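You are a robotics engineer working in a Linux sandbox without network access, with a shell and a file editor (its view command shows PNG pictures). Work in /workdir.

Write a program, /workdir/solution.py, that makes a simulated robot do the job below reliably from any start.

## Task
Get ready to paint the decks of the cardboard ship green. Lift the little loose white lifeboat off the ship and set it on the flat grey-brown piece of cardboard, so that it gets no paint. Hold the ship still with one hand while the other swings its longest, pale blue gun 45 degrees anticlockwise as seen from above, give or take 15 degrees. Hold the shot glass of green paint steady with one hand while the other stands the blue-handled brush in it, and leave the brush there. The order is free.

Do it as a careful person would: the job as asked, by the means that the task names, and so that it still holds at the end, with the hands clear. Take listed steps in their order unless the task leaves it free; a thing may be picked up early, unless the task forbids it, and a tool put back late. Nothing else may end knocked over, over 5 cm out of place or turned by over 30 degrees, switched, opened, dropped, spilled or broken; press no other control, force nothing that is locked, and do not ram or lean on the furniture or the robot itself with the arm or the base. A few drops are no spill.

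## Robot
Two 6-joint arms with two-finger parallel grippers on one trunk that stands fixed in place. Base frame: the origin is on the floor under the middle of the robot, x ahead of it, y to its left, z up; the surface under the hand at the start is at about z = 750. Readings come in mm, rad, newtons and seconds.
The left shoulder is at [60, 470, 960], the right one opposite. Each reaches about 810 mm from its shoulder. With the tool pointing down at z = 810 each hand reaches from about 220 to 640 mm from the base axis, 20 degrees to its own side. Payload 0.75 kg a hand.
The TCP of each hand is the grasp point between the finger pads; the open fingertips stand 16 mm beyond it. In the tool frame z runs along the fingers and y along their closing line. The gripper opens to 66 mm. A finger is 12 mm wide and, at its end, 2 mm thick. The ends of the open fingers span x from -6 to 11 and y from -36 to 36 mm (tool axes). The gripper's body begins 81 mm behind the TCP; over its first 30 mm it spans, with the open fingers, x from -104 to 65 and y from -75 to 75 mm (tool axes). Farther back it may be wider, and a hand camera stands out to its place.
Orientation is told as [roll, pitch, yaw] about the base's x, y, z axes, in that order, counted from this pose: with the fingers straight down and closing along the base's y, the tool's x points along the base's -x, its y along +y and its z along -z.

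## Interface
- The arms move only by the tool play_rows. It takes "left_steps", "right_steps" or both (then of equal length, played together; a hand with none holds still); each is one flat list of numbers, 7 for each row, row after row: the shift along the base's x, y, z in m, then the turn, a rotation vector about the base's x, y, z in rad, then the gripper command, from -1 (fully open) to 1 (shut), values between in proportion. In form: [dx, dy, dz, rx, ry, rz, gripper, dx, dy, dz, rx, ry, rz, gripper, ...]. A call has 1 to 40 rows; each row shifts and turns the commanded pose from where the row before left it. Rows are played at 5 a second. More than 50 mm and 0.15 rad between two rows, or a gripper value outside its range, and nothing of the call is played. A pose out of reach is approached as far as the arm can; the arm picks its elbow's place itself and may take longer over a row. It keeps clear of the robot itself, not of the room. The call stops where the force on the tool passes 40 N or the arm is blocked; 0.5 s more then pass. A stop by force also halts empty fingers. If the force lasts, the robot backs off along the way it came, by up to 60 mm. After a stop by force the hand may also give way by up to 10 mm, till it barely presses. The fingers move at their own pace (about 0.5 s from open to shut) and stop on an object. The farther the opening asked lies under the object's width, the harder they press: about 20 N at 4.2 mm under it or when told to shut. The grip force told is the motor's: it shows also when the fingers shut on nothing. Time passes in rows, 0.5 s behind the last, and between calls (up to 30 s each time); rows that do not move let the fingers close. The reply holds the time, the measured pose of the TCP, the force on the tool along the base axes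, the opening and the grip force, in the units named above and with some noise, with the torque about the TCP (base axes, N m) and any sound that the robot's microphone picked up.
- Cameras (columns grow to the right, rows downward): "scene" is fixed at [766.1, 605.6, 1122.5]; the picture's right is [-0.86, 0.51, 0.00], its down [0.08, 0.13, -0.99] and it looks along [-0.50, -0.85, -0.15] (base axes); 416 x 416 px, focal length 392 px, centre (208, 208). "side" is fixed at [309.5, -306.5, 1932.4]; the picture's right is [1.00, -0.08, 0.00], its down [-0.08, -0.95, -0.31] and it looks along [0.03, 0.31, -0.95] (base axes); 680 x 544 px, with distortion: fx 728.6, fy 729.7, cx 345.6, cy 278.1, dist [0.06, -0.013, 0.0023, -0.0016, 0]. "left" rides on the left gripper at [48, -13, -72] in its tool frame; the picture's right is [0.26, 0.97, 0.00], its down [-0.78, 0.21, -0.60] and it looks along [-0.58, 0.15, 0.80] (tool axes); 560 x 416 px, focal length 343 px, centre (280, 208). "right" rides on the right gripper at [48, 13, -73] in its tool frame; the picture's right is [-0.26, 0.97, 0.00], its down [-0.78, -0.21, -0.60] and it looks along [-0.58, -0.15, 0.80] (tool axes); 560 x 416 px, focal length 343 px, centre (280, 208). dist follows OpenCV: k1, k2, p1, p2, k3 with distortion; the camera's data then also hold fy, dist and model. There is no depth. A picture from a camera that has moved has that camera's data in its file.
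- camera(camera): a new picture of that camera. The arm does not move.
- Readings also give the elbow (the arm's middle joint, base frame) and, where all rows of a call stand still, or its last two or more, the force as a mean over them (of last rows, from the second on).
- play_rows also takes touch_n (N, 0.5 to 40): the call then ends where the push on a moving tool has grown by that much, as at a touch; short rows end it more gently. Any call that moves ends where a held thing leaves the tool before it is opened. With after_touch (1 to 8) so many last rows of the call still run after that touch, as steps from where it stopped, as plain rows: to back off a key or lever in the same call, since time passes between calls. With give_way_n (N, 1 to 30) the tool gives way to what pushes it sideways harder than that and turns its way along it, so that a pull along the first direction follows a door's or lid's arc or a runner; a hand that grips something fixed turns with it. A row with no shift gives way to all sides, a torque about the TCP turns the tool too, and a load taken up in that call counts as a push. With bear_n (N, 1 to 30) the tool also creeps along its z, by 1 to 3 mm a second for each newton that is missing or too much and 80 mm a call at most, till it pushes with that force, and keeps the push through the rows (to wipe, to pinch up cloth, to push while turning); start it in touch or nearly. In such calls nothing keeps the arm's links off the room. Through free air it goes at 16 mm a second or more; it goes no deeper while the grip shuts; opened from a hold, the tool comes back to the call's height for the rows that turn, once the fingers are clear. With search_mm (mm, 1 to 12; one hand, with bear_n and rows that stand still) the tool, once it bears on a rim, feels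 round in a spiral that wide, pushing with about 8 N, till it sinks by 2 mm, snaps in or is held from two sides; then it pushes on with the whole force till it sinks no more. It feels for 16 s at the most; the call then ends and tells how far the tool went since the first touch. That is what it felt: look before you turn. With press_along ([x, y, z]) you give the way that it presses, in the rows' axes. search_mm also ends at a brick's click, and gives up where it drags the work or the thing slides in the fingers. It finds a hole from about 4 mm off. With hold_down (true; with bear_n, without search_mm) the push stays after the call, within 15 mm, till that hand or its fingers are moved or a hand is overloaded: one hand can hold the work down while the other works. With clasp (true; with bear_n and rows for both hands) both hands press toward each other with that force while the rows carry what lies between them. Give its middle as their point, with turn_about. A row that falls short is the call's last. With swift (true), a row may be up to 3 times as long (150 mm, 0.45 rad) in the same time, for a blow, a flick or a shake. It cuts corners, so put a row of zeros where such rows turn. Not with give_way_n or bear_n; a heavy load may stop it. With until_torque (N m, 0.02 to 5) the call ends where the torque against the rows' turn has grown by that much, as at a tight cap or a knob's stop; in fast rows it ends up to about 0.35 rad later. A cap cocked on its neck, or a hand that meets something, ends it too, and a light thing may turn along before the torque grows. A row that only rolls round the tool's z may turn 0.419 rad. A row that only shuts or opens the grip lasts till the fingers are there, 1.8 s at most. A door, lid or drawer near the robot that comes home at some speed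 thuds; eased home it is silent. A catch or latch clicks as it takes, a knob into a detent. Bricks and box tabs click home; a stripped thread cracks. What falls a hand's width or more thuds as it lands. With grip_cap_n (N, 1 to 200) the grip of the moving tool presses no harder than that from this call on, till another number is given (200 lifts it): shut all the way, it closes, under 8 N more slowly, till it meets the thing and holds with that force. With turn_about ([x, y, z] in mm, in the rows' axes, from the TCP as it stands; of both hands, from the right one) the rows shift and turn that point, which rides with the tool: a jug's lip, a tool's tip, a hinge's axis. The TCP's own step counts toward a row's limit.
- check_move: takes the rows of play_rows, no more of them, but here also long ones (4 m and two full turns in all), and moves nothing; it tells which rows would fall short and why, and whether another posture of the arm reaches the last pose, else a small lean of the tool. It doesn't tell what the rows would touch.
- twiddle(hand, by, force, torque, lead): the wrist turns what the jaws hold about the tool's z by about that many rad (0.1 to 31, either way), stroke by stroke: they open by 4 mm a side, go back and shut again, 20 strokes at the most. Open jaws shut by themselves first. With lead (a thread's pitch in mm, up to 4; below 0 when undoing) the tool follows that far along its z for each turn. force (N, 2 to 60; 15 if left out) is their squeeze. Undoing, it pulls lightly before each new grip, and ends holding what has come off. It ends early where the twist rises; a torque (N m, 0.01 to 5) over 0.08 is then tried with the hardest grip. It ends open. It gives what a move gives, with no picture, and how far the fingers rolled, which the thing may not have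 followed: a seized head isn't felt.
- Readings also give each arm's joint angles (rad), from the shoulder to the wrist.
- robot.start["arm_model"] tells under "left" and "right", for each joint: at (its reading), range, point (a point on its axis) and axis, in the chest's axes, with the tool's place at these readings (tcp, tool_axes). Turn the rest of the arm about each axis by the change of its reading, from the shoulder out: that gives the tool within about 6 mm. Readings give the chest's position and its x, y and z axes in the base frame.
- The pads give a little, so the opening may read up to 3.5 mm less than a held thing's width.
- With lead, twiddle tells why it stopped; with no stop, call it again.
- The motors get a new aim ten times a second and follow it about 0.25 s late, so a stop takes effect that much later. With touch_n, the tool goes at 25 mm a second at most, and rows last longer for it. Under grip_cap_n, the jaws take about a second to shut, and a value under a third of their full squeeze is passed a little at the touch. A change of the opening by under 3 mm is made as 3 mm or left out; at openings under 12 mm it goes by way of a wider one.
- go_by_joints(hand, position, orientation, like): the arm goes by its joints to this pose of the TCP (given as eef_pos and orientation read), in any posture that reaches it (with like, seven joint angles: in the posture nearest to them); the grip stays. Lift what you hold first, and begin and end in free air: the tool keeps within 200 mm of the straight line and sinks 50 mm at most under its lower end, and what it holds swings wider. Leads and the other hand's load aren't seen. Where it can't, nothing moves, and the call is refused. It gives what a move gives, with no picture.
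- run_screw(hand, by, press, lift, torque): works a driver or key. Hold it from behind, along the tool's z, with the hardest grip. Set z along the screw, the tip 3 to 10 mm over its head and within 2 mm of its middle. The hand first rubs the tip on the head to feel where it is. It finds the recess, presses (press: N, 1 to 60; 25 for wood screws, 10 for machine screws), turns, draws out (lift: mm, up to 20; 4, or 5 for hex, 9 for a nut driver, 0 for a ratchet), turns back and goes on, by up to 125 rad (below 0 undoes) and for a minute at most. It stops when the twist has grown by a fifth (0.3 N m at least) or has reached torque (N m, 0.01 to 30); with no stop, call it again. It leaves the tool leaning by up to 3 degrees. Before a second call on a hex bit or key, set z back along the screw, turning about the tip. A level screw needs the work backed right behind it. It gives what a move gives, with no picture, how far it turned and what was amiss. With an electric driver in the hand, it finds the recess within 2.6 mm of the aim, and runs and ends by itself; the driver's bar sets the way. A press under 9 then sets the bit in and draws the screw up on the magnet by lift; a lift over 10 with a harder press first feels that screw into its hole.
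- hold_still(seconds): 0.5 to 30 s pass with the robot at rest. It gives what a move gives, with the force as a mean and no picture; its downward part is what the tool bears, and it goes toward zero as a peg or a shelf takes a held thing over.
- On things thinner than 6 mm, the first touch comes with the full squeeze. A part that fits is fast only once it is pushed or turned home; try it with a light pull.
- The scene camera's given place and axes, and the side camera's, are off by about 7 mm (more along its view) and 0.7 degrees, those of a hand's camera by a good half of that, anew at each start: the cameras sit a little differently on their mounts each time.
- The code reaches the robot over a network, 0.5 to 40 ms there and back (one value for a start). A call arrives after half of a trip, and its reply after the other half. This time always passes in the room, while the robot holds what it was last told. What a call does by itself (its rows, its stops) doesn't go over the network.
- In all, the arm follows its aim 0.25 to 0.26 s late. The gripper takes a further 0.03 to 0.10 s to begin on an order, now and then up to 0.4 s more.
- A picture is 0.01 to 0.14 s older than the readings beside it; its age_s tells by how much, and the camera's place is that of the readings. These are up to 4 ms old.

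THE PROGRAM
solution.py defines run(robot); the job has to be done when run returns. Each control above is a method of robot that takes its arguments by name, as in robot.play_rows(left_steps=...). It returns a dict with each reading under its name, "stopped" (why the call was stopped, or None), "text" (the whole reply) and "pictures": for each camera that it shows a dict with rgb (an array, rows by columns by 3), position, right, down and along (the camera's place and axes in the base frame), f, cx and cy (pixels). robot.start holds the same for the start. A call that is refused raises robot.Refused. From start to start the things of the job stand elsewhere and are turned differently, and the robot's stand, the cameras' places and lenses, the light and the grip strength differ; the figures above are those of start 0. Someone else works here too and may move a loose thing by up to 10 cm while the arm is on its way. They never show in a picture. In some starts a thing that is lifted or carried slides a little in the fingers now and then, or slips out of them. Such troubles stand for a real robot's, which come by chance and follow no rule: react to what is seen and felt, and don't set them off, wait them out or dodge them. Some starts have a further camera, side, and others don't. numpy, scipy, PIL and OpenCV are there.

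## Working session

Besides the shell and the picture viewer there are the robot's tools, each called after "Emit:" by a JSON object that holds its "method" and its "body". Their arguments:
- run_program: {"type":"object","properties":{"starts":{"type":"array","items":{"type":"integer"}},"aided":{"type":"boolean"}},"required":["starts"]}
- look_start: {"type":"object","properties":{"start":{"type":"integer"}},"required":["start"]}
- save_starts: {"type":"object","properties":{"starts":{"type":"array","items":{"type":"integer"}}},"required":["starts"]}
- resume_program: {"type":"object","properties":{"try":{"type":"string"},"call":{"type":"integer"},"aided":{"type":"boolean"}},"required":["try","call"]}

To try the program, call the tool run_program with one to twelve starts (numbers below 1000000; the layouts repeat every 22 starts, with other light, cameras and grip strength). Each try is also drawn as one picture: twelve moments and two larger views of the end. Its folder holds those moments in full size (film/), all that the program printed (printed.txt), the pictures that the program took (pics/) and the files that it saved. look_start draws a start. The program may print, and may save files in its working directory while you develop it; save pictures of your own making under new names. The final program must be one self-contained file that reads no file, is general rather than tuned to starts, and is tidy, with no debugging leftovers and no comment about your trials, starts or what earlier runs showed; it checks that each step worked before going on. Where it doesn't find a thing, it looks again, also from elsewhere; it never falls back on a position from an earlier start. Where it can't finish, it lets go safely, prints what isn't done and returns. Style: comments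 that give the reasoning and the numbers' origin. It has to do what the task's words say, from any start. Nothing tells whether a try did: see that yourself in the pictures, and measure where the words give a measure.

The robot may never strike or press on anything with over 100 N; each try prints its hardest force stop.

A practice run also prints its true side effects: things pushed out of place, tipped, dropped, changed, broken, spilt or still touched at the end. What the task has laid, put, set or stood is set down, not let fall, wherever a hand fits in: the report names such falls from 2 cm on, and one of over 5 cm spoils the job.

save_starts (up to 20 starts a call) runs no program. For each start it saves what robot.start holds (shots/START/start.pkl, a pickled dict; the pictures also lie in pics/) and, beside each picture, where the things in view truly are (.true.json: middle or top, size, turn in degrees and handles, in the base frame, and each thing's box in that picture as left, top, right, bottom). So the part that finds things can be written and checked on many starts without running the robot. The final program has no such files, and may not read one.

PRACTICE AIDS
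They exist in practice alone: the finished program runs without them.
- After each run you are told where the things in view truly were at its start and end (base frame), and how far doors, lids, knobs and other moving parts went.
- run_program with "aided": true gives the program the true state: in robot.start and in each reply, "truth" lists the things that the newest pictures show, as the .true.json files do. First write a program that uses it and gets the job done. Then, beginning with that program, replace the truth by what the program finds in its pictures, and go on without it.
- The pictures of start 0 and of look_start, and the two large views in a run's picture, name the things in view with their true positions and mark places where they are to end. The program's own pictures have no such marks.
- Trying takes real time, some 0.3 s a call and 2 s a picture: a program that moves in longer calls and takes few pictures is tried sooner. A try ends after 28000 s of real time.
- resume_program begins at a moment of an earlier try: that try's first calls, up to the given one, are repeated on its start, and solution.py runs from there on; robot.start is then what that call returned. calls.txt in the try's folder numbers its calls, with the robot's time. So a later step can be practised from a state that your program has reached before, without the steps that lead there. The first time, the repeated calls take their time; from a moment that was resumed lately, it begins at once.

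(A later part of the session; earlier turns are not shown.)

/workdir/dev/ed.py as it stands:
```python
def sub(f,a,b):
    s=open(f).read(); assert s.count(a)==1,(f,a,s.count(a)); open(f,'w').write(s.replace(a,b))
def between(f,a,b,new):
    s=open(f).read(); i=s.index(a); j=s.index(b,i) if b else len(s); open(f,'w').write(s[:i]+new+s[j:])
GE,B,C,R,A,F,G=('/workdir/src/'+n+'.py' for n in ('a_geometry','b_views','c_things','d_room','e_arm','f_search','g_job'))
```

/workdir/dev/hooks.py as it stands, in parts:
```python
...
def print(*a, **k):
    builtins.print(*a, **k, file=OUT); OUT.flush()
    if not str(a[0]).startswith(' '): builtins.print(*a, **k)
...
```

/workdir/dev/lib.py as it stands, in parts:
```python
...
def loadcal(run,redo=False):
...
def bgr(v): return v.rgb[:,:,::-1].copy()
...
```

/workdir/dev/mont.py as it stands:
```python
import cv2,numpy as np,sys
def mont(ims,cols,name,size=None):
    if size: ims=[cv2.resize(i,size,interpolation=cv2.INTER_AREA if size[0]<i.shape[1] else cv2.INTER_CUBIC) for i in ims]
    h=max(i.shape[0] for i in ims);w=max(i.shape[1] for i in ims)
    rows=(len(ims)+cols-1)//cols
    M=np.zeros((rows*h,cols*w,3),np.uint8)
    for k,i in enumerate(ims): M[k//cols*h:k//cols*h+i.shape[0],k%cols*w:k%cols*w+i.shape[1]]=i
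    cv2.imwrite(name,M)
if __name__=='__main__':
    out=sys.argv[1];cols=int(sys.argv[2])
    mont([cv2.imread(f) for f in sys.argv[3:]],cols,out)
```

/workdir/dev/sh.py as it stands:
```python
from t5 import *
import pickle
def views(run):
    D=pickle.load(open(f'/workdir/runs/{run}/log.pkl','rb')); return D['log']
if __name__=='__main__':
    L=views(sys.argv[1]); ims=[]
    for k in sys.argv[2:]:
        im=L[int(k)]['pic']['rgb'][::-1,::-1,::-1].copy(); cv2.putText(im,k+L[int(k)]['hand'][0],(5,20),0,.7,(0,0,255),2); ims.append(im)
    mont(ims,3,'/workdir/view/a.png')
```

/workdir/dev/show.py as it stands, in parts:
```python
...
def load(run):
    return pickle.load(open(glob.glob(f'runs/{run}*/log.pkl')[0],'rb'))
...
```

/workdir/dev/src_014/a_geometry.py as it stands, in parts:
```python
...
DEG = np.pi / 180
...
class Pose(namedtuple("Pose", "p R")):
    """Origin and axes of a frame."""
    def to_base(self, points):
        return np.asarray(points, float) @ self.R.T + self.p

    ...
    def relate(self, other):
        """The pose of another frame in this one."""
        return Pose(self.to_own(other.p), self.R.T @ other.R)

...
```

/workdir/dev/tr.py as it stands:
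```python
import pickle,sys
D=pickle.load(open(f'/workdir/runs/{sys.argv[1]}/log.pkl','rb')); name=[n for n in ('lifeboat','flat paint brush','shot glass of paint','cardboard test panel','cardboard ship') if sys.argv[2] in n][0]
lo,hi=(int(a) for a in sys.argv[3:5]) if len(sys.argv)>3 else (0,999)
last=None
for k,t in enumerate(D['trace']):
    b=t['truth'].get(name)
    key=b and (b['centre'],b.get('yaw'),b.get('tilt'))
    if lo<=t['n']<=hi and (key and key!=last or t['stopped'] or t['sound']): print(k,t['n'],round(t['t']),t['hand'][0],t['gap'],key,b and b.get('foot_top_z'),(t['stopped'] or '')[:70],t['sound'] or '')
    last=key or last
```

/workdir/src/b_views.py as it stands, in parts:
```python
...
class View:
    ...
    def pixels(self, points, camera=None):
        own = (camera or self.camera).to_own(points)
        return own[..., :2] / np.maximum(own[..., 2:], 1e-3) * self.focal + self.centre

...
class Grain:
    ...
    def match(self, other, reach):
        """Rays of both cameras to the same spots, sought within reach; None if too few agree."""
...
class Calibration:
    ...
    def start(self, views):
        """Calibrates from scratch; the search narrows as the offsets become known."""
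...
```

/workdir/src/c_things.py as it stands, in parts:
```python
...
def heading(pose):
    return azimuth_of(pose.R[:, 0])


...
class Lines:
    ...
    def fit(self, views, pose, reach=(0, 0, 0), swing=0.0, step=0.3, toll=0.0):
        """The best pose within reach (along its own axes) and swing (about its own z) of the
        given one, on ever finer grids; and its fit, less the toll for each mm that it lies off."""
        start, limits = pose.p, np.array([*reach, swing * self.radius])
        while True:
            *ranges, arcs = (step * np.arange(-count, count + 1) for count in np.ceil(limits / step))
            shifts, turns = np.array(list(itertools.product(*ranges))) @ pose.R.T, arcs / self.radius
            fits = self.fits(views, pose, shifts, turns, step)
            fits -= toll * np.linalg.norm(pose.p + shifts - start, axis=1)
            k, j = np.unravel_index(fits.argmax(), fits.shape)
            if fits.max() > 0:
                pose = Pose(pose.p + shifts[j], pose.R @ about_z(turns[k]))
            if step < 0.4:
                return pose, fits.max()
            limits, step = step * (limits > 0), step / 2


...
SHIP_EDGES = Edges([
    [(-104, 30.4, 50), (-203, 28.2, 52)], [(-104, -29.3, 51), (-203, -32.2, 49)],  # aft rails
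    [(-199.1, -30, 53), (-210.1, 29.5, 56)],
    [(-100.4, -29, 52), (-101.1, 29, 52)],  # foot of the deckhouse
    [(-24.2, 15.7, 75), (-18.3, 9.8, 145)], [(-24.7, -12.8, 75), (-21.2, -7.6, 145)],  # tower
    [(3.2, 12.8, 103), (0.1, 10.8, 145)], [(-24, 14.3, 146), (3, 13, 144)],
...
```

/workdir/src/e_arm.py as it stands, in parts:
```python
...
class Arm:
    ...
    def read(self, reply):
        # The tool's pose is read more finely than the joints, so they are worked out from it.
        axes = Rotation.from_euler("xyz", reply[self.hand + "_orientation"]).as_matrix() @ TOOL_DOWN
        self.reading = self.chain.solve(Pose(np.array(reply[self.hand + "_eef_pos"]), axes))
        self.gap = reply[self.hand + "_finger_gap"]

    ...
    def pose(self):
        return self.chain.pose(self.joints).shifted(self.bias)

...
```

Emit:
{"method": "run_program", "body": {"starts": [17,13,9,18,19,20,21,22,23,24,25,26], "aided": true}}

```text
start 17: the program ran to its end; ended at 340 s after 217 calls; force stops 0; side effects: none; picture: runs/016_start17/film.png
truly, at the start (base frame, mm): lifeboat middle [570.0, -118.0, 806.0], turned -90.0 degrees; cardboard test panel middle [258.0, 78.0, 751.0], turned 65.0 degrees; cardboard ship middle [585.0, 34.0, 843.0], turned -96.0 degrees; gun turret middle [593.0, 121.0, 849.0], turned to 0.0 degrees (shut 0.0, open 70.0); shot glass of paint middle [398.0, 113.0, 775.0], turned -75.0 degrees; flat paint brush middle [444.0, -147.0, 754.0], turned 76.0 degrees; red flag middle [584.0, 12.0, 938.0], turned -96.0 degrees
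truly, at the end (base frame, mm): lifeboat middle [255.0, 80.0, 757.0], turned -59.0 degrees; cardboard test panel middle [258.0, 78.0, 751.0], turned 65.0 degrees; cardboard ship middle [584.0, 37.0, 843.0], turned -96.0 degrees; gun turret middle [583.0, 121.0, 849.0], turned to 43.8 degrees (shut 0.0, open 70.0); shot glass of paint middle [400.0, 113.0, 775.0], turned -75.0 degrees; flat paint brush middle [346.0, 108.0, 867.0], turned 5.0 degrees; round paint brush middle [465.0, -496.0, 753.0], turned 88.0 degrees; red paint pot cap middle [560.0, -515.0, 798.0], turned -90.0 degrees; empty shot glass middle [540.0, -425.0, 775.0], turned -90.0 degrees; red paint pot middle [560.0, -515.0, 775.0], turned -90.0 degrees; sponge middle [505.0, -325.0, 766.0]
truly, parts that move: gun turret turns from 0 (shut) to 70 (open) degrees: 0 at the start, -1.4 to 43.8 on the way, 43.8 at the end; lamp arm turns from 0 (shut) to 35 (open) degrees: 0 at the start, 0 to 0 on the way, 0 at the end
All three steps are done and checked.

start 13: the program ran to its end; ended at 373 s after 238 calls; force stops 0; side effects: none; picture: runs/016_start13/film.png
truly, at the start (base frame, mm): lifeboat middle [520.0, -168.0, 806.0], turned -90.0 degrees; cardboard test panel middle [243.0, 45.0, 751.0], turned 110.0 degrees; cardboard ship middle [535.0, -16.0, 843.0], turned -96.0 degrees; gun turret middle [543.0, 71.0, 849.0], turned to 0.0 degrees (shut 0.0, open 70.0); shot glass of paint middle [362.0, 30.0, 775.0], turned -172.0 degrees; flat paint brush middle [388.0, -180.0, 754.0], turned 102.0 degrees; red flag middle [534.0, -38.0, 938.0], turned -96.0 degrees; sponge middle [455.0, -375.0, 766.0]
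truly, at the end (base frame, mm): lifeboat middle [241.0, 42.0, 757.0], turned -53.0 degrees; cardboard test panel middle [243.0, 44.0, 751.0], turned 110.0 degrees; cardboard ship middle [535.0, -16.0, 843.0], turned -95.0 degrees; gun turret middle [532.0, 68.0, 849.0], turned to 43.5 degrees (shut 0.0, open 70.0); shot glass of paint middle [364.0, 29.0, 775.0], turned -171.0 degrees; flat paint brush middle [311.0, 29.0, 868.0], turned 1.0 degrees; round paint brush middle [415.0, -546.0, 753.0], turned 88.0 degrees; red paint pot cap middle [510.0, -565.0, 798.0], turned -90.0 degrees; empty shot glass middle [490.0, -475.0, 775.0], turned -90.0 degrees; sponge middle [455.0, -375.0, 766.0]; red paint pot middle [510.0, -565.0, 775.0], turned -90.0 degrees; rinse jar middle [590.0, -410.0, 792.0], turned -90.0 degrees; grey paint pot cap middle [620.0, -550.0, 798.0], turned -90.0 degrees
truly, parts that move: gun turret turns from 0 (shut) to 70 (open) degrees: 0 at the start, -0.3 to 43.5 on the way, 43.5 at the end; lamp arm turns from 0 (shut) to 35 (open) degrees: 0 at the start, 0 to 0 on the way, 0 at the end
All three steps are done and checked.

start 9: the program ran to its end; ended at 329 s after 209 calls; force stops 0; side effects: none; picture: runs/016_start9/film.png
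truly, at the start (base frame, mm): lifeboat middle [570.0, -118.0, 806.0], turned -90.0 degrees; cardboard test panel middle [228.0, 25.0, 751.0], turned 53.0 degrees; cardboard ship middle [585.0, 34.0, 843.0], turned -96.0 degrees; gun turret middle [593.0, 121.0, 849.0], turned to 0.0 degrees (shut 0.0, open 70.0); shot glass of paint middle [369.0, 161.0, 775.0], turned 179.0 degrees; flat paint brush middle [408.0, -10.0, 754.0], turned 80.0 degrees; red flag middle [584.0, 12.0, 938.0], turned -96.0 degrees
truly, at the end (base frame, mm): lifeboat middle [228.0, 25.0, 757.0], turned -52.0 degrees; cardboard test panel middle [228.0, 25.0, 751.0], turned 53.0 degrees; cardboard ship middle [585.0, 34.0, 843.0], turned -96.0 degrees; gun turret middle [583.0, 118.0, 849.0], turned to 43.2 degrees (shut 0.0, open 70.0); shot glass of paint middle [371.0, 160.0, 775.0], turned 179.0 degrees; flat paint brush middle [319.0, 152.0, 868.0], turned 10.0 degrees; round paint brush middle [465.0, -496.0, 753.0], turned 88.0 degrees; red paint pot cap middle [560.0, -515.0, 798.0], turned -90.0 degrees; empty shot glass middle [540.0, -425.0, 775.0], turned -90.0 degrees; sponge middle [505.0, -325.0, 766.0]; red paint pot middle [560.0, -515.0, 775.0], turned -90.0 degrees
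truly, parts that move: gun turret turns from 0 (shut) to 70 (open) degrees: 0 at the start, 0 to 43.2 on the way, 43.2 at the end; lamp arm turns from 0 (shut) to 35 (open) degrees: 0 at the start, 0 to 0 on the way, 0 at the end
All three steps are done and checked.

start 18: the program ran to its end; ended at 332 s after 213 calls; force stops 0; side effects: none; picture: runs/016_start18/film.png
truly, at the start (base frame, mm): lifeboat middle [520.0, -168.0, 806.0], turned -90.0 degrees; cardboard test panel middle [279.0, -201.0, 751.0], turned 27.0 degrees; cardboard ship middle [535.0, -16.0, 843.0], turned -96.0 degrees; gun turret middle [543.0, 71.0, 849.0], turned to 0.0 degrees (shut 0.0, open 70.0); shot glass of paint middle [352.0, 37.0, 775.0], turned -4.0 degrees; flat paint brush middle [410.0, -163.0, 754.0], turned 83.0 degrees; red flag middle [534.0, -38.0, 938.0], turned -96.0 degrees; sponge middle [455.0, -375.0, 766.0]
truly, at the end (base frame, mm): lifeboat middle [282.0, -197.0, 757.0], turned -77.0 degrees; cardboard test panel middle [281.0, -199.0, 751.0], turned 27.0 degrees; cardboard ship middle [535.0, -15.0, 843.0], turned -96.0 degrees; gun turret middle [534.0, 69.0, 849.0], turned to 41.1 degrees (shut 0.0, open 70.0); shot glass of paint middle [356.0, 36.0, 775.0], turned -4.0 degrees; flat paint brush middle [302.0, 40.0, 867.0], turned -4.0 degrees; round paint brush middle [415.0, -546.0, 753.0], turned 88.0 degrees; red paint pot cap middle [510.0, -565.0, 798.0], turned -90.0 degrees; empty shot glass middle [490.0, -475.0, 775.0], turned -90.0 degrees; sponge middle [455.0, -375.0, 766.0]; red paint pot middle [510.0, -565.0, 775.0], turned -90.0 degrees; rinse jar middle [590.0, -410.0, 792.0], turned -90.0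 degrees; lamp arm middle [634.0, 369.0, 1353.0], turned to 0.0 degrees (shut 0.0, open 35.0); grey paint pot cap middle [620.0, -550.0, 798.0], turned -90.0 degrees
truly, parts that move: gun turret turns from 0 (shut) to 70 (open) degrees: 0 at the start, 0 to 41.1 on the way, 41.1 at the end; lamp arm turns from 0 (shut) to 35 (open) degrees: 0 at the start, 0 to 0 on the way, 0 at the end
All three steps are done and checked.

start 19: the program ran to its end; ended at 344 s after 216 calls; force stops 0; side effects: none; picture: runs/016_start19/film.png
truly, at the start (base frame, mm): lifeboat middle [520.0, -118.0, 806.0], turned -90.0 degrees; cardboard test panel middle [228.0, 76.0, 751.0], turned -20.0 degrees; cardboard ship middle [535.0, 34.0, 843.0], turned -96.0 degrees; gun turret middle [543.0, 121.0, 849.0], turned to 0.0 degrees (shut 0.0, open 70.0); shot glass of paint middle [393.0, 155.0, 775.0], turned -23.0 degrees; flat paint brush middle [409.0, -113.0, 754.0], turned 83.0 degrees; dryer switch middle [515.0, -716.0, 800.0], slid to -0.0 (shut 0.0, open 22.0); red paint pot cap middle [510.0, -515.0, 798.0], turned -90.0 degrees; hair dryer middle [536.0, -673.0, 778.0], turned -90.0 degrees; round paint brush middle [415.0, -496.0, 753.0], turned 88.0 degrees; red paint pot middle [510.0, -515.0, 775.0], turned -90.0 degrees; empty shot glass middle [490.0, -425.0, 775.0], turned -90.0 degrees; grey paint pot cap middle [620.0, -500.0, 798.0], turned -90.0 degrees; hot glue gun middle [517.0, -920.0, 764.0], turned -90.0 degrees
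truly, at the end (base frame, mm): lifeboat middle [225.0, 74.0, 757.0], turned -42.0 degrees; cardboard test panel middle [228.0, 76.0, 751.0], turned -20.0 degrees; cardboard ship middle [535.0, 34.0, 843.0], turned -96.0 degrees; gun turret middle [533.0, 118.0, 849.0], turned to 43.4 degrees (shut 0.0, open 70.0); shot glass of paint middle [395.0, 155.0, 775.0], turned -23.0 degrees; flat paint brush middle [342.0, 146.0, 867.0], turned 7.0 degrees; round paint brush middle [415.0, -496.0, 753.0], turned 88.0 degrees; red paint pot cap middle [510.0, -515.0, 798.0], turned -90.0 degrees; empty shot glass middle [490.0, -425.0, 775.0], turned -90.0 degrees; red paint pot middle [510.0, -515.0, 775.0], turned -90.0 degrees; sponge middle [455.0, -325.0, 766.0]; lamp arm middle [634.0, 418.0, 1353.0], turned to 0.0 degrees (shut 0.0, open 35.0); grey paint pot cap middle [620.0, -500.0, 798.0], turned -90.0 degrees; rinse jar middle [590.0, -360.0, 792.0], turned -90.0 degrees
truly, parts that move: gun turret turns from 0 (shut) to 70 (open) degrees: 0 at the start, -0.1 to 43.4 on the way, 43.4 at the end; dryer switch slides from 0 (shut) to 22 (open) mm: -0 at the start, -0 to -0 on the way, -0 at the end; lamp arm turns from 0 (shut) to 35 (open) degrees: 0 at the start, 0 to 0 on the way, 0 at the end
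All three steps are done and checked.

start 20: the program ran to its end; ended at 344 s after 218 calls; force stops 0; side effects: none; picture: runs/016_start20/film.png
truly, at the start (base frame, mm): lifeboat middle [520.0, -168.0, 806.0], turned -90.0 degrees; cardboard test panel middle [282.0, 43.0, 751.0], turned -41.0 degrees; cardboard ship middle [535.0, -16.0, 843.0], turned -96.0 degrees; gun turret middle [543.0, 71.0, 849.0], turned to 0.0 degrees (shut 0.0, open 70.0); shot glass of paint middle [396.0, 84.0, 775.0], turned -161.0 degrees; flat paint brush middle [409.0, -163.0, 754.0], turned 83.0 degrees; dryer switch middle [515.0, -766.0, 800.0], slid to -0.0 (shut 0.0, open 22.0); red flag middle [534.0, -38.0, 938.0], turned -96.0 degrees; red paint pot cap middle [510.0, -565.0, 798.0], turned -90.0 degrees; round paint brush middle [415.0, -546.0, 753.0], turned 88.0 degrees; red paint pot middle [510.0, -565.0, 775.0], turned -90.0 degrees; hair dryer middle [536.0, -723.0, 778.0], turned -90.0 degrees; empty shot glass middle [490.0, -475.0, 775.0], turned -90.0 degrees; grey paint pot cap middle [620.0, -550.0, 798.0], turned -90.0 degrees; grey paint pot middle [620.0, -550.0, 775.0], turned -90.0 degrees
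truly, at the end (base frame, mm): lifeboat middle [281.0, 43.0, 757.0], turned -60.0 degrees; cardboard test panel middle [282.0, 42.0, 751.0], turned -41.0 degrees; cardboard ship middle [537.0, -14.0, 843.0], turned -95.0 degrees; gun turret middle [533.0, 69.0, 849.0], turned to 46.2 degrees (shut 0.0, open 70.0); shot glass of paint middle [397.0, 83.0, 775.0], turned -161.0 degrees; flat paint brush middle [344.0, 87.0, 867.0], turned -4.0 degrees; round paint brush middle [415.0, -546.0, 753.0], turned 88.0 degrees; red paint pot cap middle [510.0, -565.0, 798.0], turned -90.0 degrees; empty shot glass middle [490.0, -475.0, 775.0], turned -90.0 degrees; sponge middle [455.0, -375.0, 766.0]; red paint pot middle [510.0, -565.0, 775.0], turned -90.0 degrees; rinse jar middle [590.0, -410.0, 792.0], turned -90.0 degrees; grey paint pot cap middle [620.0, -550.0, 798.0], turned -90.0 degrees
truly, parts that move: gun turret turns from 0 (shut) to 70 (open) degrees: 0 at the start, 0 to 46.3 on the way, 46.2 at the end; dryer switch slides from 0 (shut) to 22 (open) mm: -0 at the start, -0 to -0 on the way, -0 at the end; lamp arm turns from 0 (shut) to 35 (open) degrees: 0 at the start, 0 to 0 on the way, 0 at the end
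All three steps are done and checked.

start 21: the program ran to its end; ended at 334 s after 209 calls; force stops 0; side effects: none; picture: runs/016_start21/film.png
truly, at the start (base frame, mm): lifeboat middle [570.0, -118.0, 806.0], turned -90.0 degrees; cardboard test panel middle [259.0, -48.0, 751.0], turned -15.0 degrees; cardboard ship middle [585.0, 34.0, 843.0], turned -96.0 degrees; gun turret middle [593.0, 121.0, 849.0], turned to 0.0 degrees (shut 0.0, open 70.0); shot glass of paint middle [336.0, 94.0, 775.0], turned 99.0 degrees; flat paint brush middle [338.0, -172.0, 754.0], turned 7.0 degrees; red flag middle [584.0, 12.0, 938.0], turned -96.0 degrees; dryer switch middle [565.0, -716.0, 800.0], slid to -0.0 (shut 0.0, open 22.0); red paint pot cap middle [560.0, -515.0, 798.0], turned -90.0 degrees; round paint brush middle [465.0, -496.0, 753.0], turned 88.0 degrees; hair dryer middle [586.0, -673.0, 778.0], turned -90.0 degrees; red paint pot middle [560.0, -515.0, 775.0], turned -90.0 degrees
truly, at the end (base frame, mm): lifeboat middle [260.0, -48.0, 757.0], turned -58.0 degrees; cardboard test panel middle [259.0, -48.0, 751.0], turned -15.0 degrees; cardboard ship middle [585.0, 34.0, 843.0], turned -96.0 degrees; gun turret middle [583.0, 118.0, 849.0], turned to 42.1 degrees (shut 0.0, open 70.0); shot glass of paint middle [339.0, 93.0, 775.0], turned 100.0 degrees; flat paint brush middle [286.0, 85.0, 868.0], turned 9.0 degrees; round paint brush middle [465.0, -496.0, 753.0], turned 88.0 degrees; red paint pot cap middle [560.0, -515.0, 798.0], turned -90.0 degrees; empty shot glass middle [540.0, -425.0, 775.0], turned -90.0 degrees; red paint pot middle [560.0, -515.0, 775.0], turned -90.0 degrees; sponge middle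 [505.0, -325.0, 766.0]
truly, parts that move: gun turret turns from 0 (shut) to 70 (open) degrees: 0 at the start, -0.5 to 42.2 on the way, 42.1 at the end; dryer switch slides from 0 (shut) to 22 (open) mm: -0 at the start, -0 to -0 on the way, -0 at the end; lamp arm turns from 0 (shut) to 35 (open) degrees: 0 at the start, 0 to 0 on the way, 0 at the end
All three steps are done and checked.

start 22: the program ran to its end; ended at 334 s after 211 calls; force stops 0; side effects: none; picture: runs/016_start22/film.png
truly, at the start (base frame, mm): lifeboat middle [570.0, -118.0, 806.0], turned -90.0 degrees; cardboard test panel middle [235.0, 43.0, 751.0], turned -88.0 degrees; cardboard ship middle [585.0, 34.0, 843.0], turned -96.0 degrees; gun turret middle [593.0, 121.0, 849.0], turned to 0.0 degrees (shut 0.0, open 70.0); shot glass of paint middle [416.0, 53.0, 775.0], turned -105.0 degrees; flat paint brush middle [460.0, -113.0, 754.0], turned 83.0 degrees; red flag middle [584.0, 12.0, 938.0], turned -96.0 degrees; dryer switch middle [565.0, -716.0, 800.0], slid to -0.0 (shut 0.0, open 22.0); red paint pot cap middle [560.0, -515.0, 798.0], turned -90.0 degrees; round paint brush middle [465.0, -496.0, 753.0], turned 88.0 degrees; hair dryer middle [586.0, -673.0, 778.0], turned -90.0 degrees; red paint pot middle [560.0, -515.0, 775.0], turned -90.0 degrees
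truly, at the end (base frame, mm): lifeboat middle [234.0, 39.0, 757.0], turned -51.0 degrees; cardboard test panel middle [235.0, 43.0, 751.0], turned -88.0 degrees; cardboard ship middle [587.0, 34.0, 843.0], turned -97.0 degrees; gun turret middle [587.0, 118.0, 849.0], turned to 43.9 degrees (shut 0.0, open 70.0); shot glass of paint middle [416.0, 53.0, 775.0], turned -105.0 degrees; flat paint brush middle [362.0, 45.0, 868.0], turned 7.0 degrees; round paint brush middle [465.0, -496.0, 753.0], turned 88.0 degrees; red paint pot cap middle [560.0, -515.0, 798.0], turned -90.0 degrees; empty shot glass middle [540.0, -425.0, 775.0], turned -90.0 degrees; red paint pot middle [560.0, -515.0, 775.0], turned -90.0 degrees; sponge middle [505.0, -325.0, 766.0]
truly, parts that move: gun turret turns from 0 (shut) to 70 (open) degrees: 0 at the start, -1.8 to 44 on the way, 43.9 at the end; dryer switch slides from 0 (shut) to 22 (open) mm: -0 at the start, -0 to -0 on the way, -0 at the end; lamp arm turns from 0 (shut) to 35 (open) degrees: 0 at the start, 0 to 0 on the way, 0 at the end
All three steps are done and checked.

start 23: the program ran to its end; ended at 335 s after 215 calls; force stops 0; side effects: none; picture: runs/016_start23/film.png
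truly, at the start (base frame, mm): lifeboat middle [570.0, -168.0, 806.0], turned -90.0 degrees; cardboard test panel middle [295.0, -187.0, 751.0], turned -91.0 degrees; cardboard ship middle [585.0, -16.0, 843.0], turned -96.0 degrees; gun turret middle [593.0, 71.0, 849.0], turned to 0.0 degrees (shut 0.0, open 70.0); shot glass of paint middle [409.0, 24.0, 775.0], turned -75.0 degrees; flat paint brush middle [429.0, -181.0, 754.0], turned 87.0 degrees; red flag middle [584.0, -38.0, 938.0], turned -96.0 degrees
truly, at the end (base frame, mm): lifeboat middle [288.0, -189.0, 757.0], turned -76.0 degrees; cardboard test panel middle [295.0, -187.0, 751.0], turned -91.0 degrees; cardboard ship middle [585.0, -15.0, 843.0], turned -96.0 degrees; gun turret middle [583.0, 68.0, 849.0], turned to 43.5 degrees (shut 0.0, open 70.0); shot glass of paint middle [411.0, 23.0, 775.0], turned -74.0 degrees; flat paint brush middle [358.0, 22.0, 867.0], turned 3.0 degrees; round paint brush middle [465.0, -546.0, 753.0], turned 88.0 degrees; red paint pot cap middle [560.0, -565.0, 798.0], turned -90.0 degrees; empty shot glass middle [540.0, -475.0, 775.0], turned -90.0 degrees; sponge middle [505.0, -375.0, 766.0]; red paint pot middle [560.0, -565.0, 775.0], turned -90.0 degrees
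truly, parts that move: gun turret turns from 0 (shut) to 70 (open) degrees: 0 at the start, 0 to 43.6 on the way, 43.5 at the end; lamp arm turns from 0 (shut) to 35 (open) degrees: 0 at the start, 0 to 0 on the way, 0 at the end
All three steps are done and checked.

start 24: the program ran to its end; ended at 335 s after 213 calls; force stops 0; side effects: none; picture: runs/016_start24/film.png
truly, at the start (base frame, mm): lifeboat middle [570.0, -118.0, 806.0], turned -90.0 degrees; cardboard test panel middle [256.0, 12.0, 751.0], turned 101.0 degrees; cardboard ship middle [585.0, 34.0, 843.0], turned -96.0 degrees; gun turret middle [593.0, 121.0, 849.0], turned to 0.0 degrees (shut 0.0, open 70.0); shot glass of paint middle [391.0, 107.0, 775.0], turned 154.0 degrees; flat paint brush middle [327.0, -146.0, 754.0], turned 3.0 degrees; red flag middle [584.0, 12.0, 938.0], turned -96.0 degrees
truly, at the end (base frame, mm): lifeboat middle [252.0, 11.0, 757.0], turned -54.0 degrees; cardboard test panel middle [256.0, 12.0, 751.0], turned 101.0 degrees; cardboard ship middle [585.0, 34.0, 843.0], turned -96.0 degrees; gun turret middle [583.0, 118.0, 849.0], turned to 43.7 degrees (shut 0.0, open 70.0); shot glass of paint middle [390.0, 107.0, 775.0], turned 154.0 degrees; flat paint brush middle [338.0, 100.0, 868.0], turned 7.0 degrees; round paint brush middle [465.0, -496.0, 753.0], turned 88.0 degrees; red paint pot cap middle [560.0, -515.0, 798.0], turned -90.0 degrees; empty shot glass middle [540.0, -425.0, 775.0], turned -90.0 degrees; red paint pot middle [560.0, -515.0, 775.0], turned -90.0 degrees; sponge middle [505.0, -325.0, 766.0]
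truly, parts that move: gun turret turns from 0 (shut) to 70 (open) degrees: 0 at the start, 0 to 43.7 on the way, 43.7 at the end; lamp arm turns from 0 (shut) to 35 (open) degrees: 0 at the start, 0 to 0 on the way, 0 at the end
All three steps are done and checked.

start 25: the program ran to its end; ended at 333 s after 209 calls; force stops 0; side effects: none; picture: runs/016_start25/film.png
truly, at the start (base frame, mm): lifeboat middle [570.0, -218.0, 806.0], turned -90.0 degrees; cardboard test panel middle [239.0, -58.0, 751.0], turned -139.0 degrees; cardboard ship middle [585.0, -66.0, 843.0], turned -96.0 degrees; gun turret middle [593.0, 21.0, 849.0], turned to 0.0 degrees (shut 0.0, open 70.0); shot glass of paint middle [425.0, 103.0, 775.0], turned 3.0 degrees; flat paint brush middle [408.0, -245.0, 754.0], turned 73.0 degrees; red flag middle [584.0, -88.0, 938.0], turned -96.0 degrees
truly, at the end (base frame, mm): lifeboat middle [240.0, -57.0, 757.0], turned -49.0 degrees; cardboard test panel middle [239.0, -58.0, 751.0], turned -139.0 degrees; cardboard ship middle [585.0, -66.0, 843.0], turned -96.0 degrees; gun turret middle [583.0, 18.0, 849.0], turned to 42.8 degrees (shut 0.0, open 70.0); shot glass of paint middle [429.0, 103.0, 775.0], turned 5.0 degrees; flat paint brush middle [375.0, 97.0, 867.0], turned 5.0 degrees; sponge middle [505.0, -425.0, 766.0]; round paint brush middle [465.0, -596.0, 753.0], turned 88.0 degrees; empty shot glass middle [540.0, -525.0, 775.0], turned -90.0 degrees; red paint pot cap middle [560.0, -615.0, 798.0], turned -90.0 degrees; red paint pot middle [560.0, -615.0, 775.0], turned -90.0 degrees
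truly, parts that move: gun turret turns from 0 (shut) to 70 (open) degrees: 0 at the start, 0 to 43 on the way, 42.8 at the end; lamp arm turns from 0 (shut) to 35 (open) degrees: 0 at the start, 0 to 0 on the way, 0 at the end
All three steps are done and checked.

start 26: the program ran to its end; ended at 343 s after 216 calls; force stops 0; side effects: none; picture: runs/016_start26/film.png
truly, at the start (base frame, mm): lifeboat middle [520.0, -118.0, 806.0], turned -90.0 degrees; cardboard test panel middle [243.0, 2.0, 751.0], turned -168.0 degrees; cardboard ship middle [535.0, 34.0, 843.0], turned -96.0 degrees; gun turret middle [543.0, 121.0, 849.0], turned to 0.0 degrees (shut 0.0, open 70.0); shot glass of paint middle [383.0, 68.0, 775.0], turned -61.0 degrees; flat paint brush middle [387.0, -131.0, 754.0], turned -81.0 degrees; red flag middle [534.0, 12.0, 938.0], turned -96.0 degrees; sponge middle [455.0, -325.0, 766.0]
truly, at the end (base frame, mm): lifeboat middle [242.0, 5.0, 757.0], turned -57.0 degrees; cardboard test panel middle [243.0, 2.0, 751.0], turned -168.0 degrees; cardboard ship middle [535.0, 34.0, 843.0], turned -96.0 degrees; gun turret middle [533.0, 118.0, 849.0], turned to 43.3 degrees (shut 0.0, open 70.0); shot glass of paint middle [384.0, 67.0, 775.0], turned -61.0 degrees; flat paint brush middle [331.0, 72.0, 867.0], turned -4.0 degrees; round paint brush middle [415.0, -496.0, 753.0], turned 88.0 degrees; red paint pot cap middle [510.0, -515.0, 798.0], turned -90.0 degrees; empty shot glass middle [490.0, -425.0, 775.0], turned -90.0 degrees; red paint pot middle [510.0, -515.0, 775.0], turned -90.0 degrees; sponge middle [455.0, -325.0, 766.0]; lamp arm middle [634.0, 418.0, 1353.0], turned to 0.0 degrees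 (shut 0.0, open 35.0); grey paint pot cap middle [620.0, -500.0, 798.0], turned -90.0 degrees; rinse jar middle [590.0, -360.0, 792.0], turned -90.0 degrees
truly, parts that move: gun turret turns from 0 (shut) to 70 (open) degrees: 0 at the start, -0.1 to 43.3 on the way, 43.3 at the end; lamp arm turns from 0 (shut) to 35 (open) degrees: 0 at the start, 0 to 0 on the way, 0 at the end
All three steps are done and checked.
```

```bash
cd /workdir && cat > dev/sm.py <<'E'
import pickle,sys,glob,re,numpy as np
for d in sorted(glob.glob(f'/workdir/runs/{sys.argv[1]}_start*'),key=lambda s:int(s.split('start')[1])):
    try: D=pickle.load(open(d+'/log.pkl','rb'))
    except Exception: print(d,'no log'); continue
    T=D['trace']; txt=open(d+'/dev.txt').read().split('\n'); out=[]
    for l in txt:
        m=re.match(r' (\d+):(\w+) (.*) d\[ *(\S+) +(\S+) *\] (\S+)',l)
        if m and np.hypot(float(m[4]),float(m[5]))>9: out.append(f'{m[1]}:{m[2]} moved {float(m[4]):.0f},{float(m[5]):.0f}')
        if 'NONE' in l or 'None' in l or l.startswith(('Trouble','Not','Trace')): out.append(l.strip()[:110])
        if ':brush_' in l: out.append(l.split(':brush_')[1])
        m=re.match(r' approach (\w+) \[(.*?)\]',l)
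        if m and np.linalg.norm([float(a) for a in m[2].split()])>2: out.append('miss '+m[1][0]+' '+' '.join(m[2].split()))
        if 'hold lifeboat' in l: out.append(l.split()[-1])
    def series(n,f): return [f(t['truth'][n]) for t in T if n in t['truth']] or [0]
    gl=max(series('shot glass of paint',lambda b:b['foot_top_z'][0]))-750; sh=max(series('cardboard ship',lambda b:b['foot_top_z'][0]))-750
    bt=max(series('lifeboat',lambda b:b['tilt']))
    held=[t['truth']['flat paint brush']['foot_top_z'][0]-750 for t in T if t['hand']=='right' and t['gap']<9 and 'flat paint brush' in t['truth']]
    snd=[str(s[1])[:30] for t in T for s in t['sound'] if s[1]]
    print(d.split('start')[1],f'n{len(D["log"])} lift g{gl:.0f} s{sh:.0f} tilt{bt} tip{held[-1:]}',*out,*snd,sep=' | ')
E
python dev/sm.py 016
```

```text
9 | n25 lift g1 s0 tilt2 tip[11.0] | 15.1 | 15.1 | turn 1.6 | miss r -1. 0.1 -2.5 | shift f0.45 [ 1.5 -0.3 -4.1] | shift f0.47 [ 1.6  0.6 -5.1]
13 | n31 lift g0 s0 tilt2 tip[12.0] | 15.1 | 15.1 | 17:gun f0.29 s0.36 f0.23 f0.22 f0.25 NONE | 19:gun f0.20 s0.38 f0.16 f0.21 f0.23 NONE | 21:gun f0.20 s0.39 f0.16 f0.23 f0.24 NONE | turn 1.0 | miss r -0.3 -0.1 -2.4 | shift f0.40 [-0.7  0.1 -1.1] | shift f0.46 [ 2.7 -0.2 -3.8]
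17 | n26 lift g1 s0 tilt2 tip[9.0] | 13:lifeboat moved 29,-6 | 15.0 | 15.0 | miss l -1.5 -1.2 -0.8 | turn 4.5 | shift f0.48 [ 0. -0. -3.] | shift f0.46 [ 2.1  0.3 -3.5]
18 | n26 lift g1 s2 tilt16 tip[13.0] | 13:lifeboat moved 30,3 | 15.2 | 14.4 | turn 2.4 | shift f0.48 [-0.4  0.  -4.5] | shift f0.52 [ 1.7  0.1 -4.2]
19 | n26 lift g1 s0 tilt2 tip[11.0] | 13:lifeboat moved 30,5 | 15.0 | 15.0 | turn -1.0 | miss r 0.6 -1.4 -3.4 | shift f0.55 [ 0.  -0.  -1.9] | miss r 1.5 -0.1 1.4 | shift f0.51 [ 0.5  0.9 -6.1]
20 | n26 lift g1 s0 tilt3 tip[11.0] | 13:lifeboat moved 31,1 | 15.1 | 15.1 | turn 0.5 | shift f0.53 [-1.1 -0.  -7.1] | shift f0.52 [ 2.1  0.  -4.9]
21 | n25 lift g0 s0 tilt2 tip[15.0] | 15.4 | 15.2 | turn 0.5 | shift f0.31 [ 0.   0.  -4.5] | shift f0.41 [ 2.2  0.4 -4.4]
22 | n25 lift g1 s2 tilt2 tip[7.0] | miss r -1.1 1.1 -2.7 | 15.4 | 15.2 | turn 3.5 | shift f0.45 [ 1.1  0.  -1.1] | shift f0.49 [-0.4  0.3 -2.7]
23 | n26 lift g1 s0 tilt2 tip[11.0] | 13:lifeboat moved 29,7 | miss r -1.6 0.2 -1.5 | 15.1 | 15.1 | turn 1.3 | shift f0.50 [-0.7 -0.  -3. ] | shift f0.50 [ 2.3  0.  -4.7]
24 | n26 lift g1 s0 tilt2 tip[11.0] | 15.1 | 15.1 | 20:brush moved 20,-72 | turn 1.1 | shift f0.52 [-1.8 -0.2 -2.7] | shift f0.48 [ 1.9  0.4 -4.9]
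25 | n25 lift g1 s1 tilt2 tip[10.0] | 15.1 | 15.1 | turn 2.6 | shift f0.48 [ 0.7 -0.1 -3.4] | shift f0.48 [ 1.6  0.7 -5.1]
26 | n26 lift g1 s0 tilt2 tip[14.0] | 15.4 | 15.0 | 19:brush s0.52 f0.17 NONE | turn 1.0 | shift f0.43 [ 1.1  0.3 -3. ] | shift f0.50 [ 1.3 -0.1 -5.4]
```

```bash
cd /workdir && sed -n 10,26p runs/016_start13/dev.txt; python dev/tr.py 016_start24 brush 0 22; grep brush runs/016_start26/dev.txt; cd dev; python - <<'E'
from sh import *
ims=[]
for r,ks in (('016_start13',(17,18,19,21,22)),('016_start26',(19,))):
    L=views(r)
    for k in ks:
        im=L[k]['pic']['rgb'][::-1,::-1,::-1].copy(); cv2.putText(im,r[4:]+' '+str(k),(5,20),0,.7,(0,0,255),2); ims.append(im)
mont(ims,3,'/workdir/view/a.png')
E
```

```text
 14:panel s0.80 s0.80 d[ 0.6 -1.3] 0
 15:ship f0.64 d[-0.3 -0.2] -1
 16:ship f0.35 s0.32 f0.07 d[-0.5  2.2] 5
 approach right [ 0.4  0.3 -0.4] bias [0. 0. 0.]
 hold ship 23.1
 17:gun f0.29 s0.36 f0.23 f0.22 f0.25 NONE
 18:gun f0.29 s0.43 f0.23 f0.40 f0.40 d[-0.8  7.4] -8
 19:gun f0.20 s0.38 f0.16 f0.21 f0.23 NONE
 20:gun f0.27 s0.40 f0.23 f0.42 f0.42 d[0. 0.] 0
 21:gun f0.20 s0.39 f0.16 f0.23 f0.24 NONE
 22:gun f0.33 s0.42 f0.24 f0.89 f0.89 d[ 1.3 -6.6] 7
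 23:gun f0.33 s0.36 f0.15 f0.83 f0.83 d[-0.4 -0.3] 1
 approach left [0.8 0.4 0.2] bias [ 0.5 -0.2  0.3]
 24:gun f0.51 s0.56 f0.25 f0.70 f0.70 d[0.6 0. ] -1
 25:brush s0.74 f0.69 f0.79 d[0.2 1. ] 0
 26:brush s0.56 f0.68 f0.73 d[5.1 0.5] -1
 approach right [-0.5  0.4  0. ] bias [ 0.1  0.2 -0.2]
0 0 0 r 66.0 ([327.0, -146.0, 754.0], 3.0, 0) [749.0, 758.0]  
124 20 224 r 66.0 ([354.0, -218.0, 754.0], -17.0, 0) [749.0, 758.0]  
136 22 244 r 6.5 ([354.0, -219.0, 754.0], -17.0, 0) [749.0, 759.0]  
137 22 246 r 6.5 ([354.0, -217.0, 790.0], -18.0, 0) [785.0, 794.0]  
138 22 248 r 6.5 ([353.0, -217.0, 814.0], -17.0, 0) [810.0, 818.0]  
139 22 250 l 66.0 ([354.0, -217.0, 815.0], -18.0, 0) [811.0, 819.0]  
140 22 252 l 66.0 ([354.0, -217.0, 816.0], -18.0, 0) [811.0, 820.0]  
141 22 254 l 66.0 ([355.0, -217.0, 816.0], -18.0, 0) [812.0, 820.0]  
142 22 256 l 66.0 ([355.0, -216.0, 816.0], -18.0, 1) [812.0, 821.0]  
143 22 257 l 66.0 ([355.0, -216.0, 817.0], -18.0, 1) [812.0, 821.0]  
 19:brush s0.52 f0.17 NONE
 20:brush s0.66 f0.71 f0.63 d[-1.2  0.6] 1
 21:brush s0.53 f0.69 f0.59 d[4.  0.1] -1
 hold brush 6.3
 hold brush 6.3
 23:brush_turn 1.0
 24:brush_shift f0.43 [ 1.1  0.3 -3. ]
 25:brush_shift f0.50 [ 1.3 -0.1 -5.4]
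```

View /workdir/view/a.png

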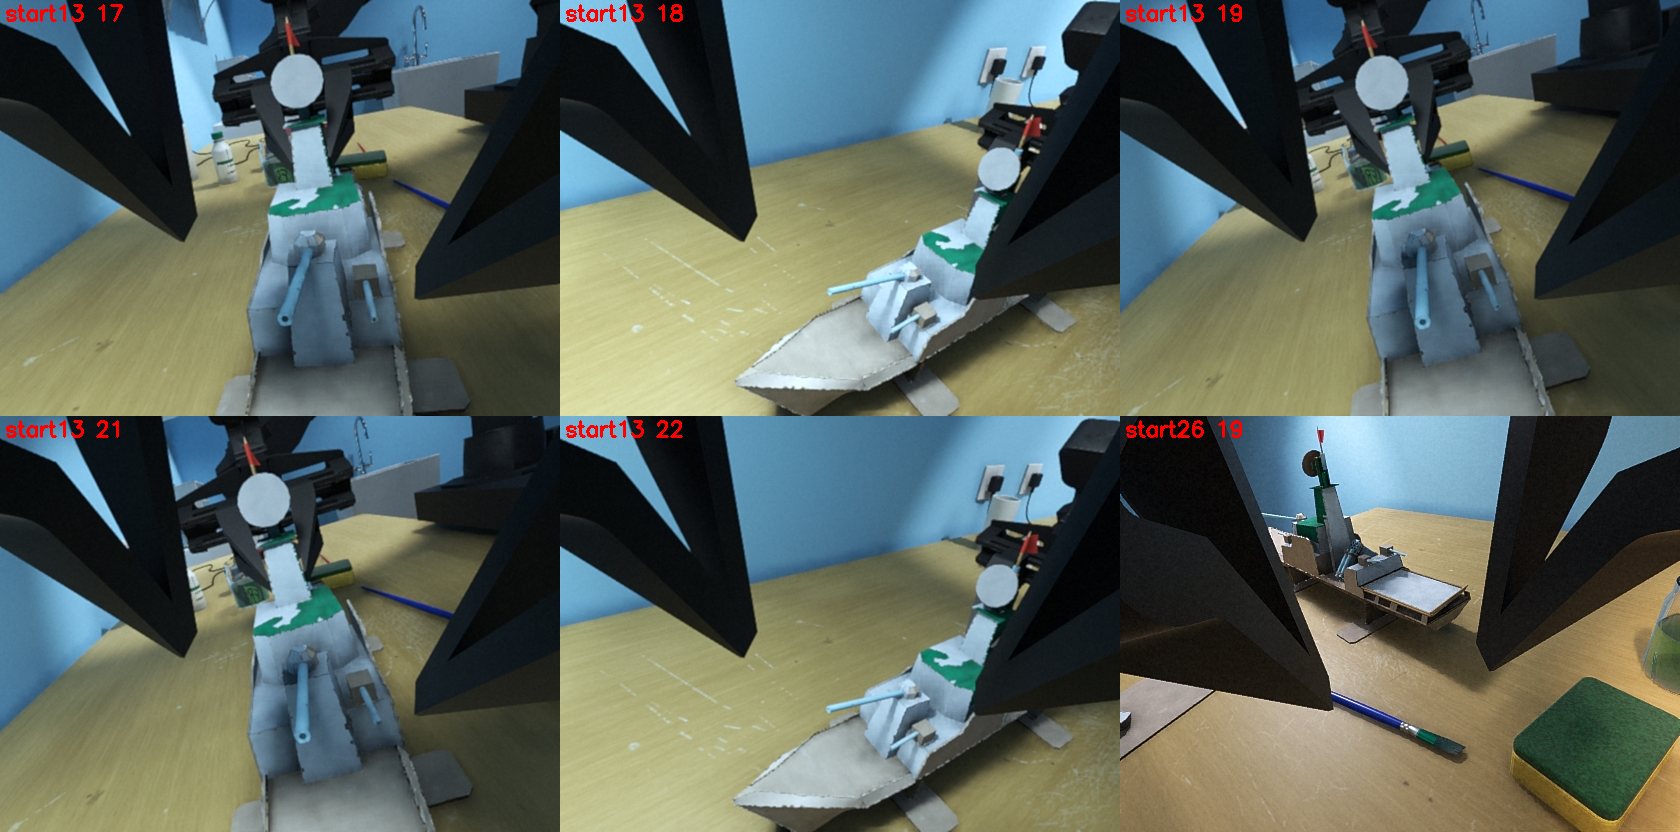

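```bash
cd /workdir/dev && python - <<'E'
from ed import *
sub(C,'''        start, limits = pose.p, np.array([*reach, swing * self.radius])
        while True:
            *ranges, arcs = (step * np.arange(-count, count + 1) for count in np.ceil(limits / step))
            shifts, turns = np.array(list(itertools.product(*ranges))) @ pose.R.T, arcs / self.radius
            fits = self.fits(views, pose, shifts, turns, step)
            fits -= toll * np.linalg.norm(pose.p + shifts - start, axis=1)
''','''        start, limits = pose, np.array([*reach, swing * self.radius])
        while True:
            *ranges, arcs = (step * np.arange(-count, count + 1) for count in np.ceil(limits / step))
            shifts, turns = np.array(list(itertools.product(*ranges))) @ pose.R.T, arcs / self.radius
            fits = self.fits(views, pose, shifts, turns, step)
            fits -= toll * np.hypot(np.linalg.norm(pose.p + shifts - start.p, axis=1),
                                    self.radius * heading(start.relate(pose)) + arcs[:, None])
''')
E
cat >> lib.py <<'E'
R16=[f'016_start{s}' for s in (9,13,17,18,19,20,21,22,23,24,25,26)]
E
cat > u12.py <<'E'
from lib import *
ims=[]
for r in R16:
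    cal,V,D=loadcal(r); L=D['log']
    ship0=Pose(*L[12]['room']['ship'])
    txt=open(f'/workdir/runs/{r}/dev.txt').read().split('\n')
    k=[int(l.split(':')[0]) for l in txt[:[i for i,l in enumerate(txt) if 'hold ship' in l][0]] if ':ship' in l][-1]
    row=[]
    for toll in (0,0.01,0.02):
        p,f=SHIP_EDGES.fit([V[k]],ship0,(6,6,0),3*DEG,2,toll)
        d=ship0.relate(p); row.append(f'{d.p[0]:.0f},{d.p[1]:.0f},{heading(d)/DEG:.1f}({f:.2f})')
    print(r[4:],k,*row,(V[k].joints/DEG).round())
    if r[9:] in ('13','9','19','22'):
        v=V[k]; im=cv2.resize(np.clip(bgr(v)*1.3,0,255).astype(np.uint8),None,fx=1.6,fy=1.6)
        for u in v.pixels(ship0.to_base(SHIP_EDGES.points)): cv2.circle(im,tuple(int(a) for a in (u+.5)*1.6),1,(0,0,255),-1)
        ims.append(im[::-1,::-1].copy())
mont(ims,2,'/workdir/view/a.png')
E
time python u12.py
```

```text
start9 16 -4,1,-0.8(0.45) 2,1,-0.3(0.43) 1,1,-0.4(0.41) [ 29.  57.  52.  75.  50. -96.]
start13 16 0,3,0.4(0.35) 0,3,0.4(0.32) 0,3,0.4(0.29) [  26.   43.   79.   85.   49. -111.]
start17 17 2,-0,-0.5(0.46) 2,-0,-0.5(0.44) -0,-0,-0.3(0.42) [ 29.  57.  52.  76.  49. -93.]
start18 17 2,1,0.0(0.45) 2,1,0.0(0.44) 0,1,-0.1(0.42) [  27.   43.   79.   82.   49. -115.]
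start19 17 -2,-1,-0.6(0.47) 1,-1,-0.5(0.46) -0,-1,-0.1(0.45) [  31.   48.   69.   82.   47. -107.]
start20 17 2,2,1.2(0.42) 2,2,0.8(0.39) 0,1,0.1(0.38) [  26.   44.   78.   84.   50. -113.]
start21 16 -5,1,-1.3(0.39) 1,1,0.1(0.40) 0,1,0.0(0.39) [ 29.  58.  50.  72.  50. -97.]
start22 16 -2,-2,-1.7(0.35) -1,-2,-1.2(0.31) -0,-2,-0.9(0.28) [ 29.  57.  51.  73.  50. -97.]
start23 17 4,0,0.4(0.52) -0,-0,0.3(0.47) -0,0,0.1(0.47) [  26.   51.   63.   74.   50. -104.]
start24 16 5,-1,0.3(0.48) -2,-1,-0.8(0.48) 1,-1,-0.5(0.47) [ 30.  59.  47.  69.  52. -90.]
start25 16 -0,3,-0.4(0.49) 0,3,-0.4(0.47) 0,3,-0.3(0.43) [  19.   50.   65.   76.   60. -105.]
start26 16 -1,-1,-0.8(0.46) -1,-1,-0.5(0.44) 0,-0,-0.3(0.43) [  32.   48.   70.   81.   46. -107.]
real	1m17.695s
user	1m21.211s
sys	0m0.970s
```

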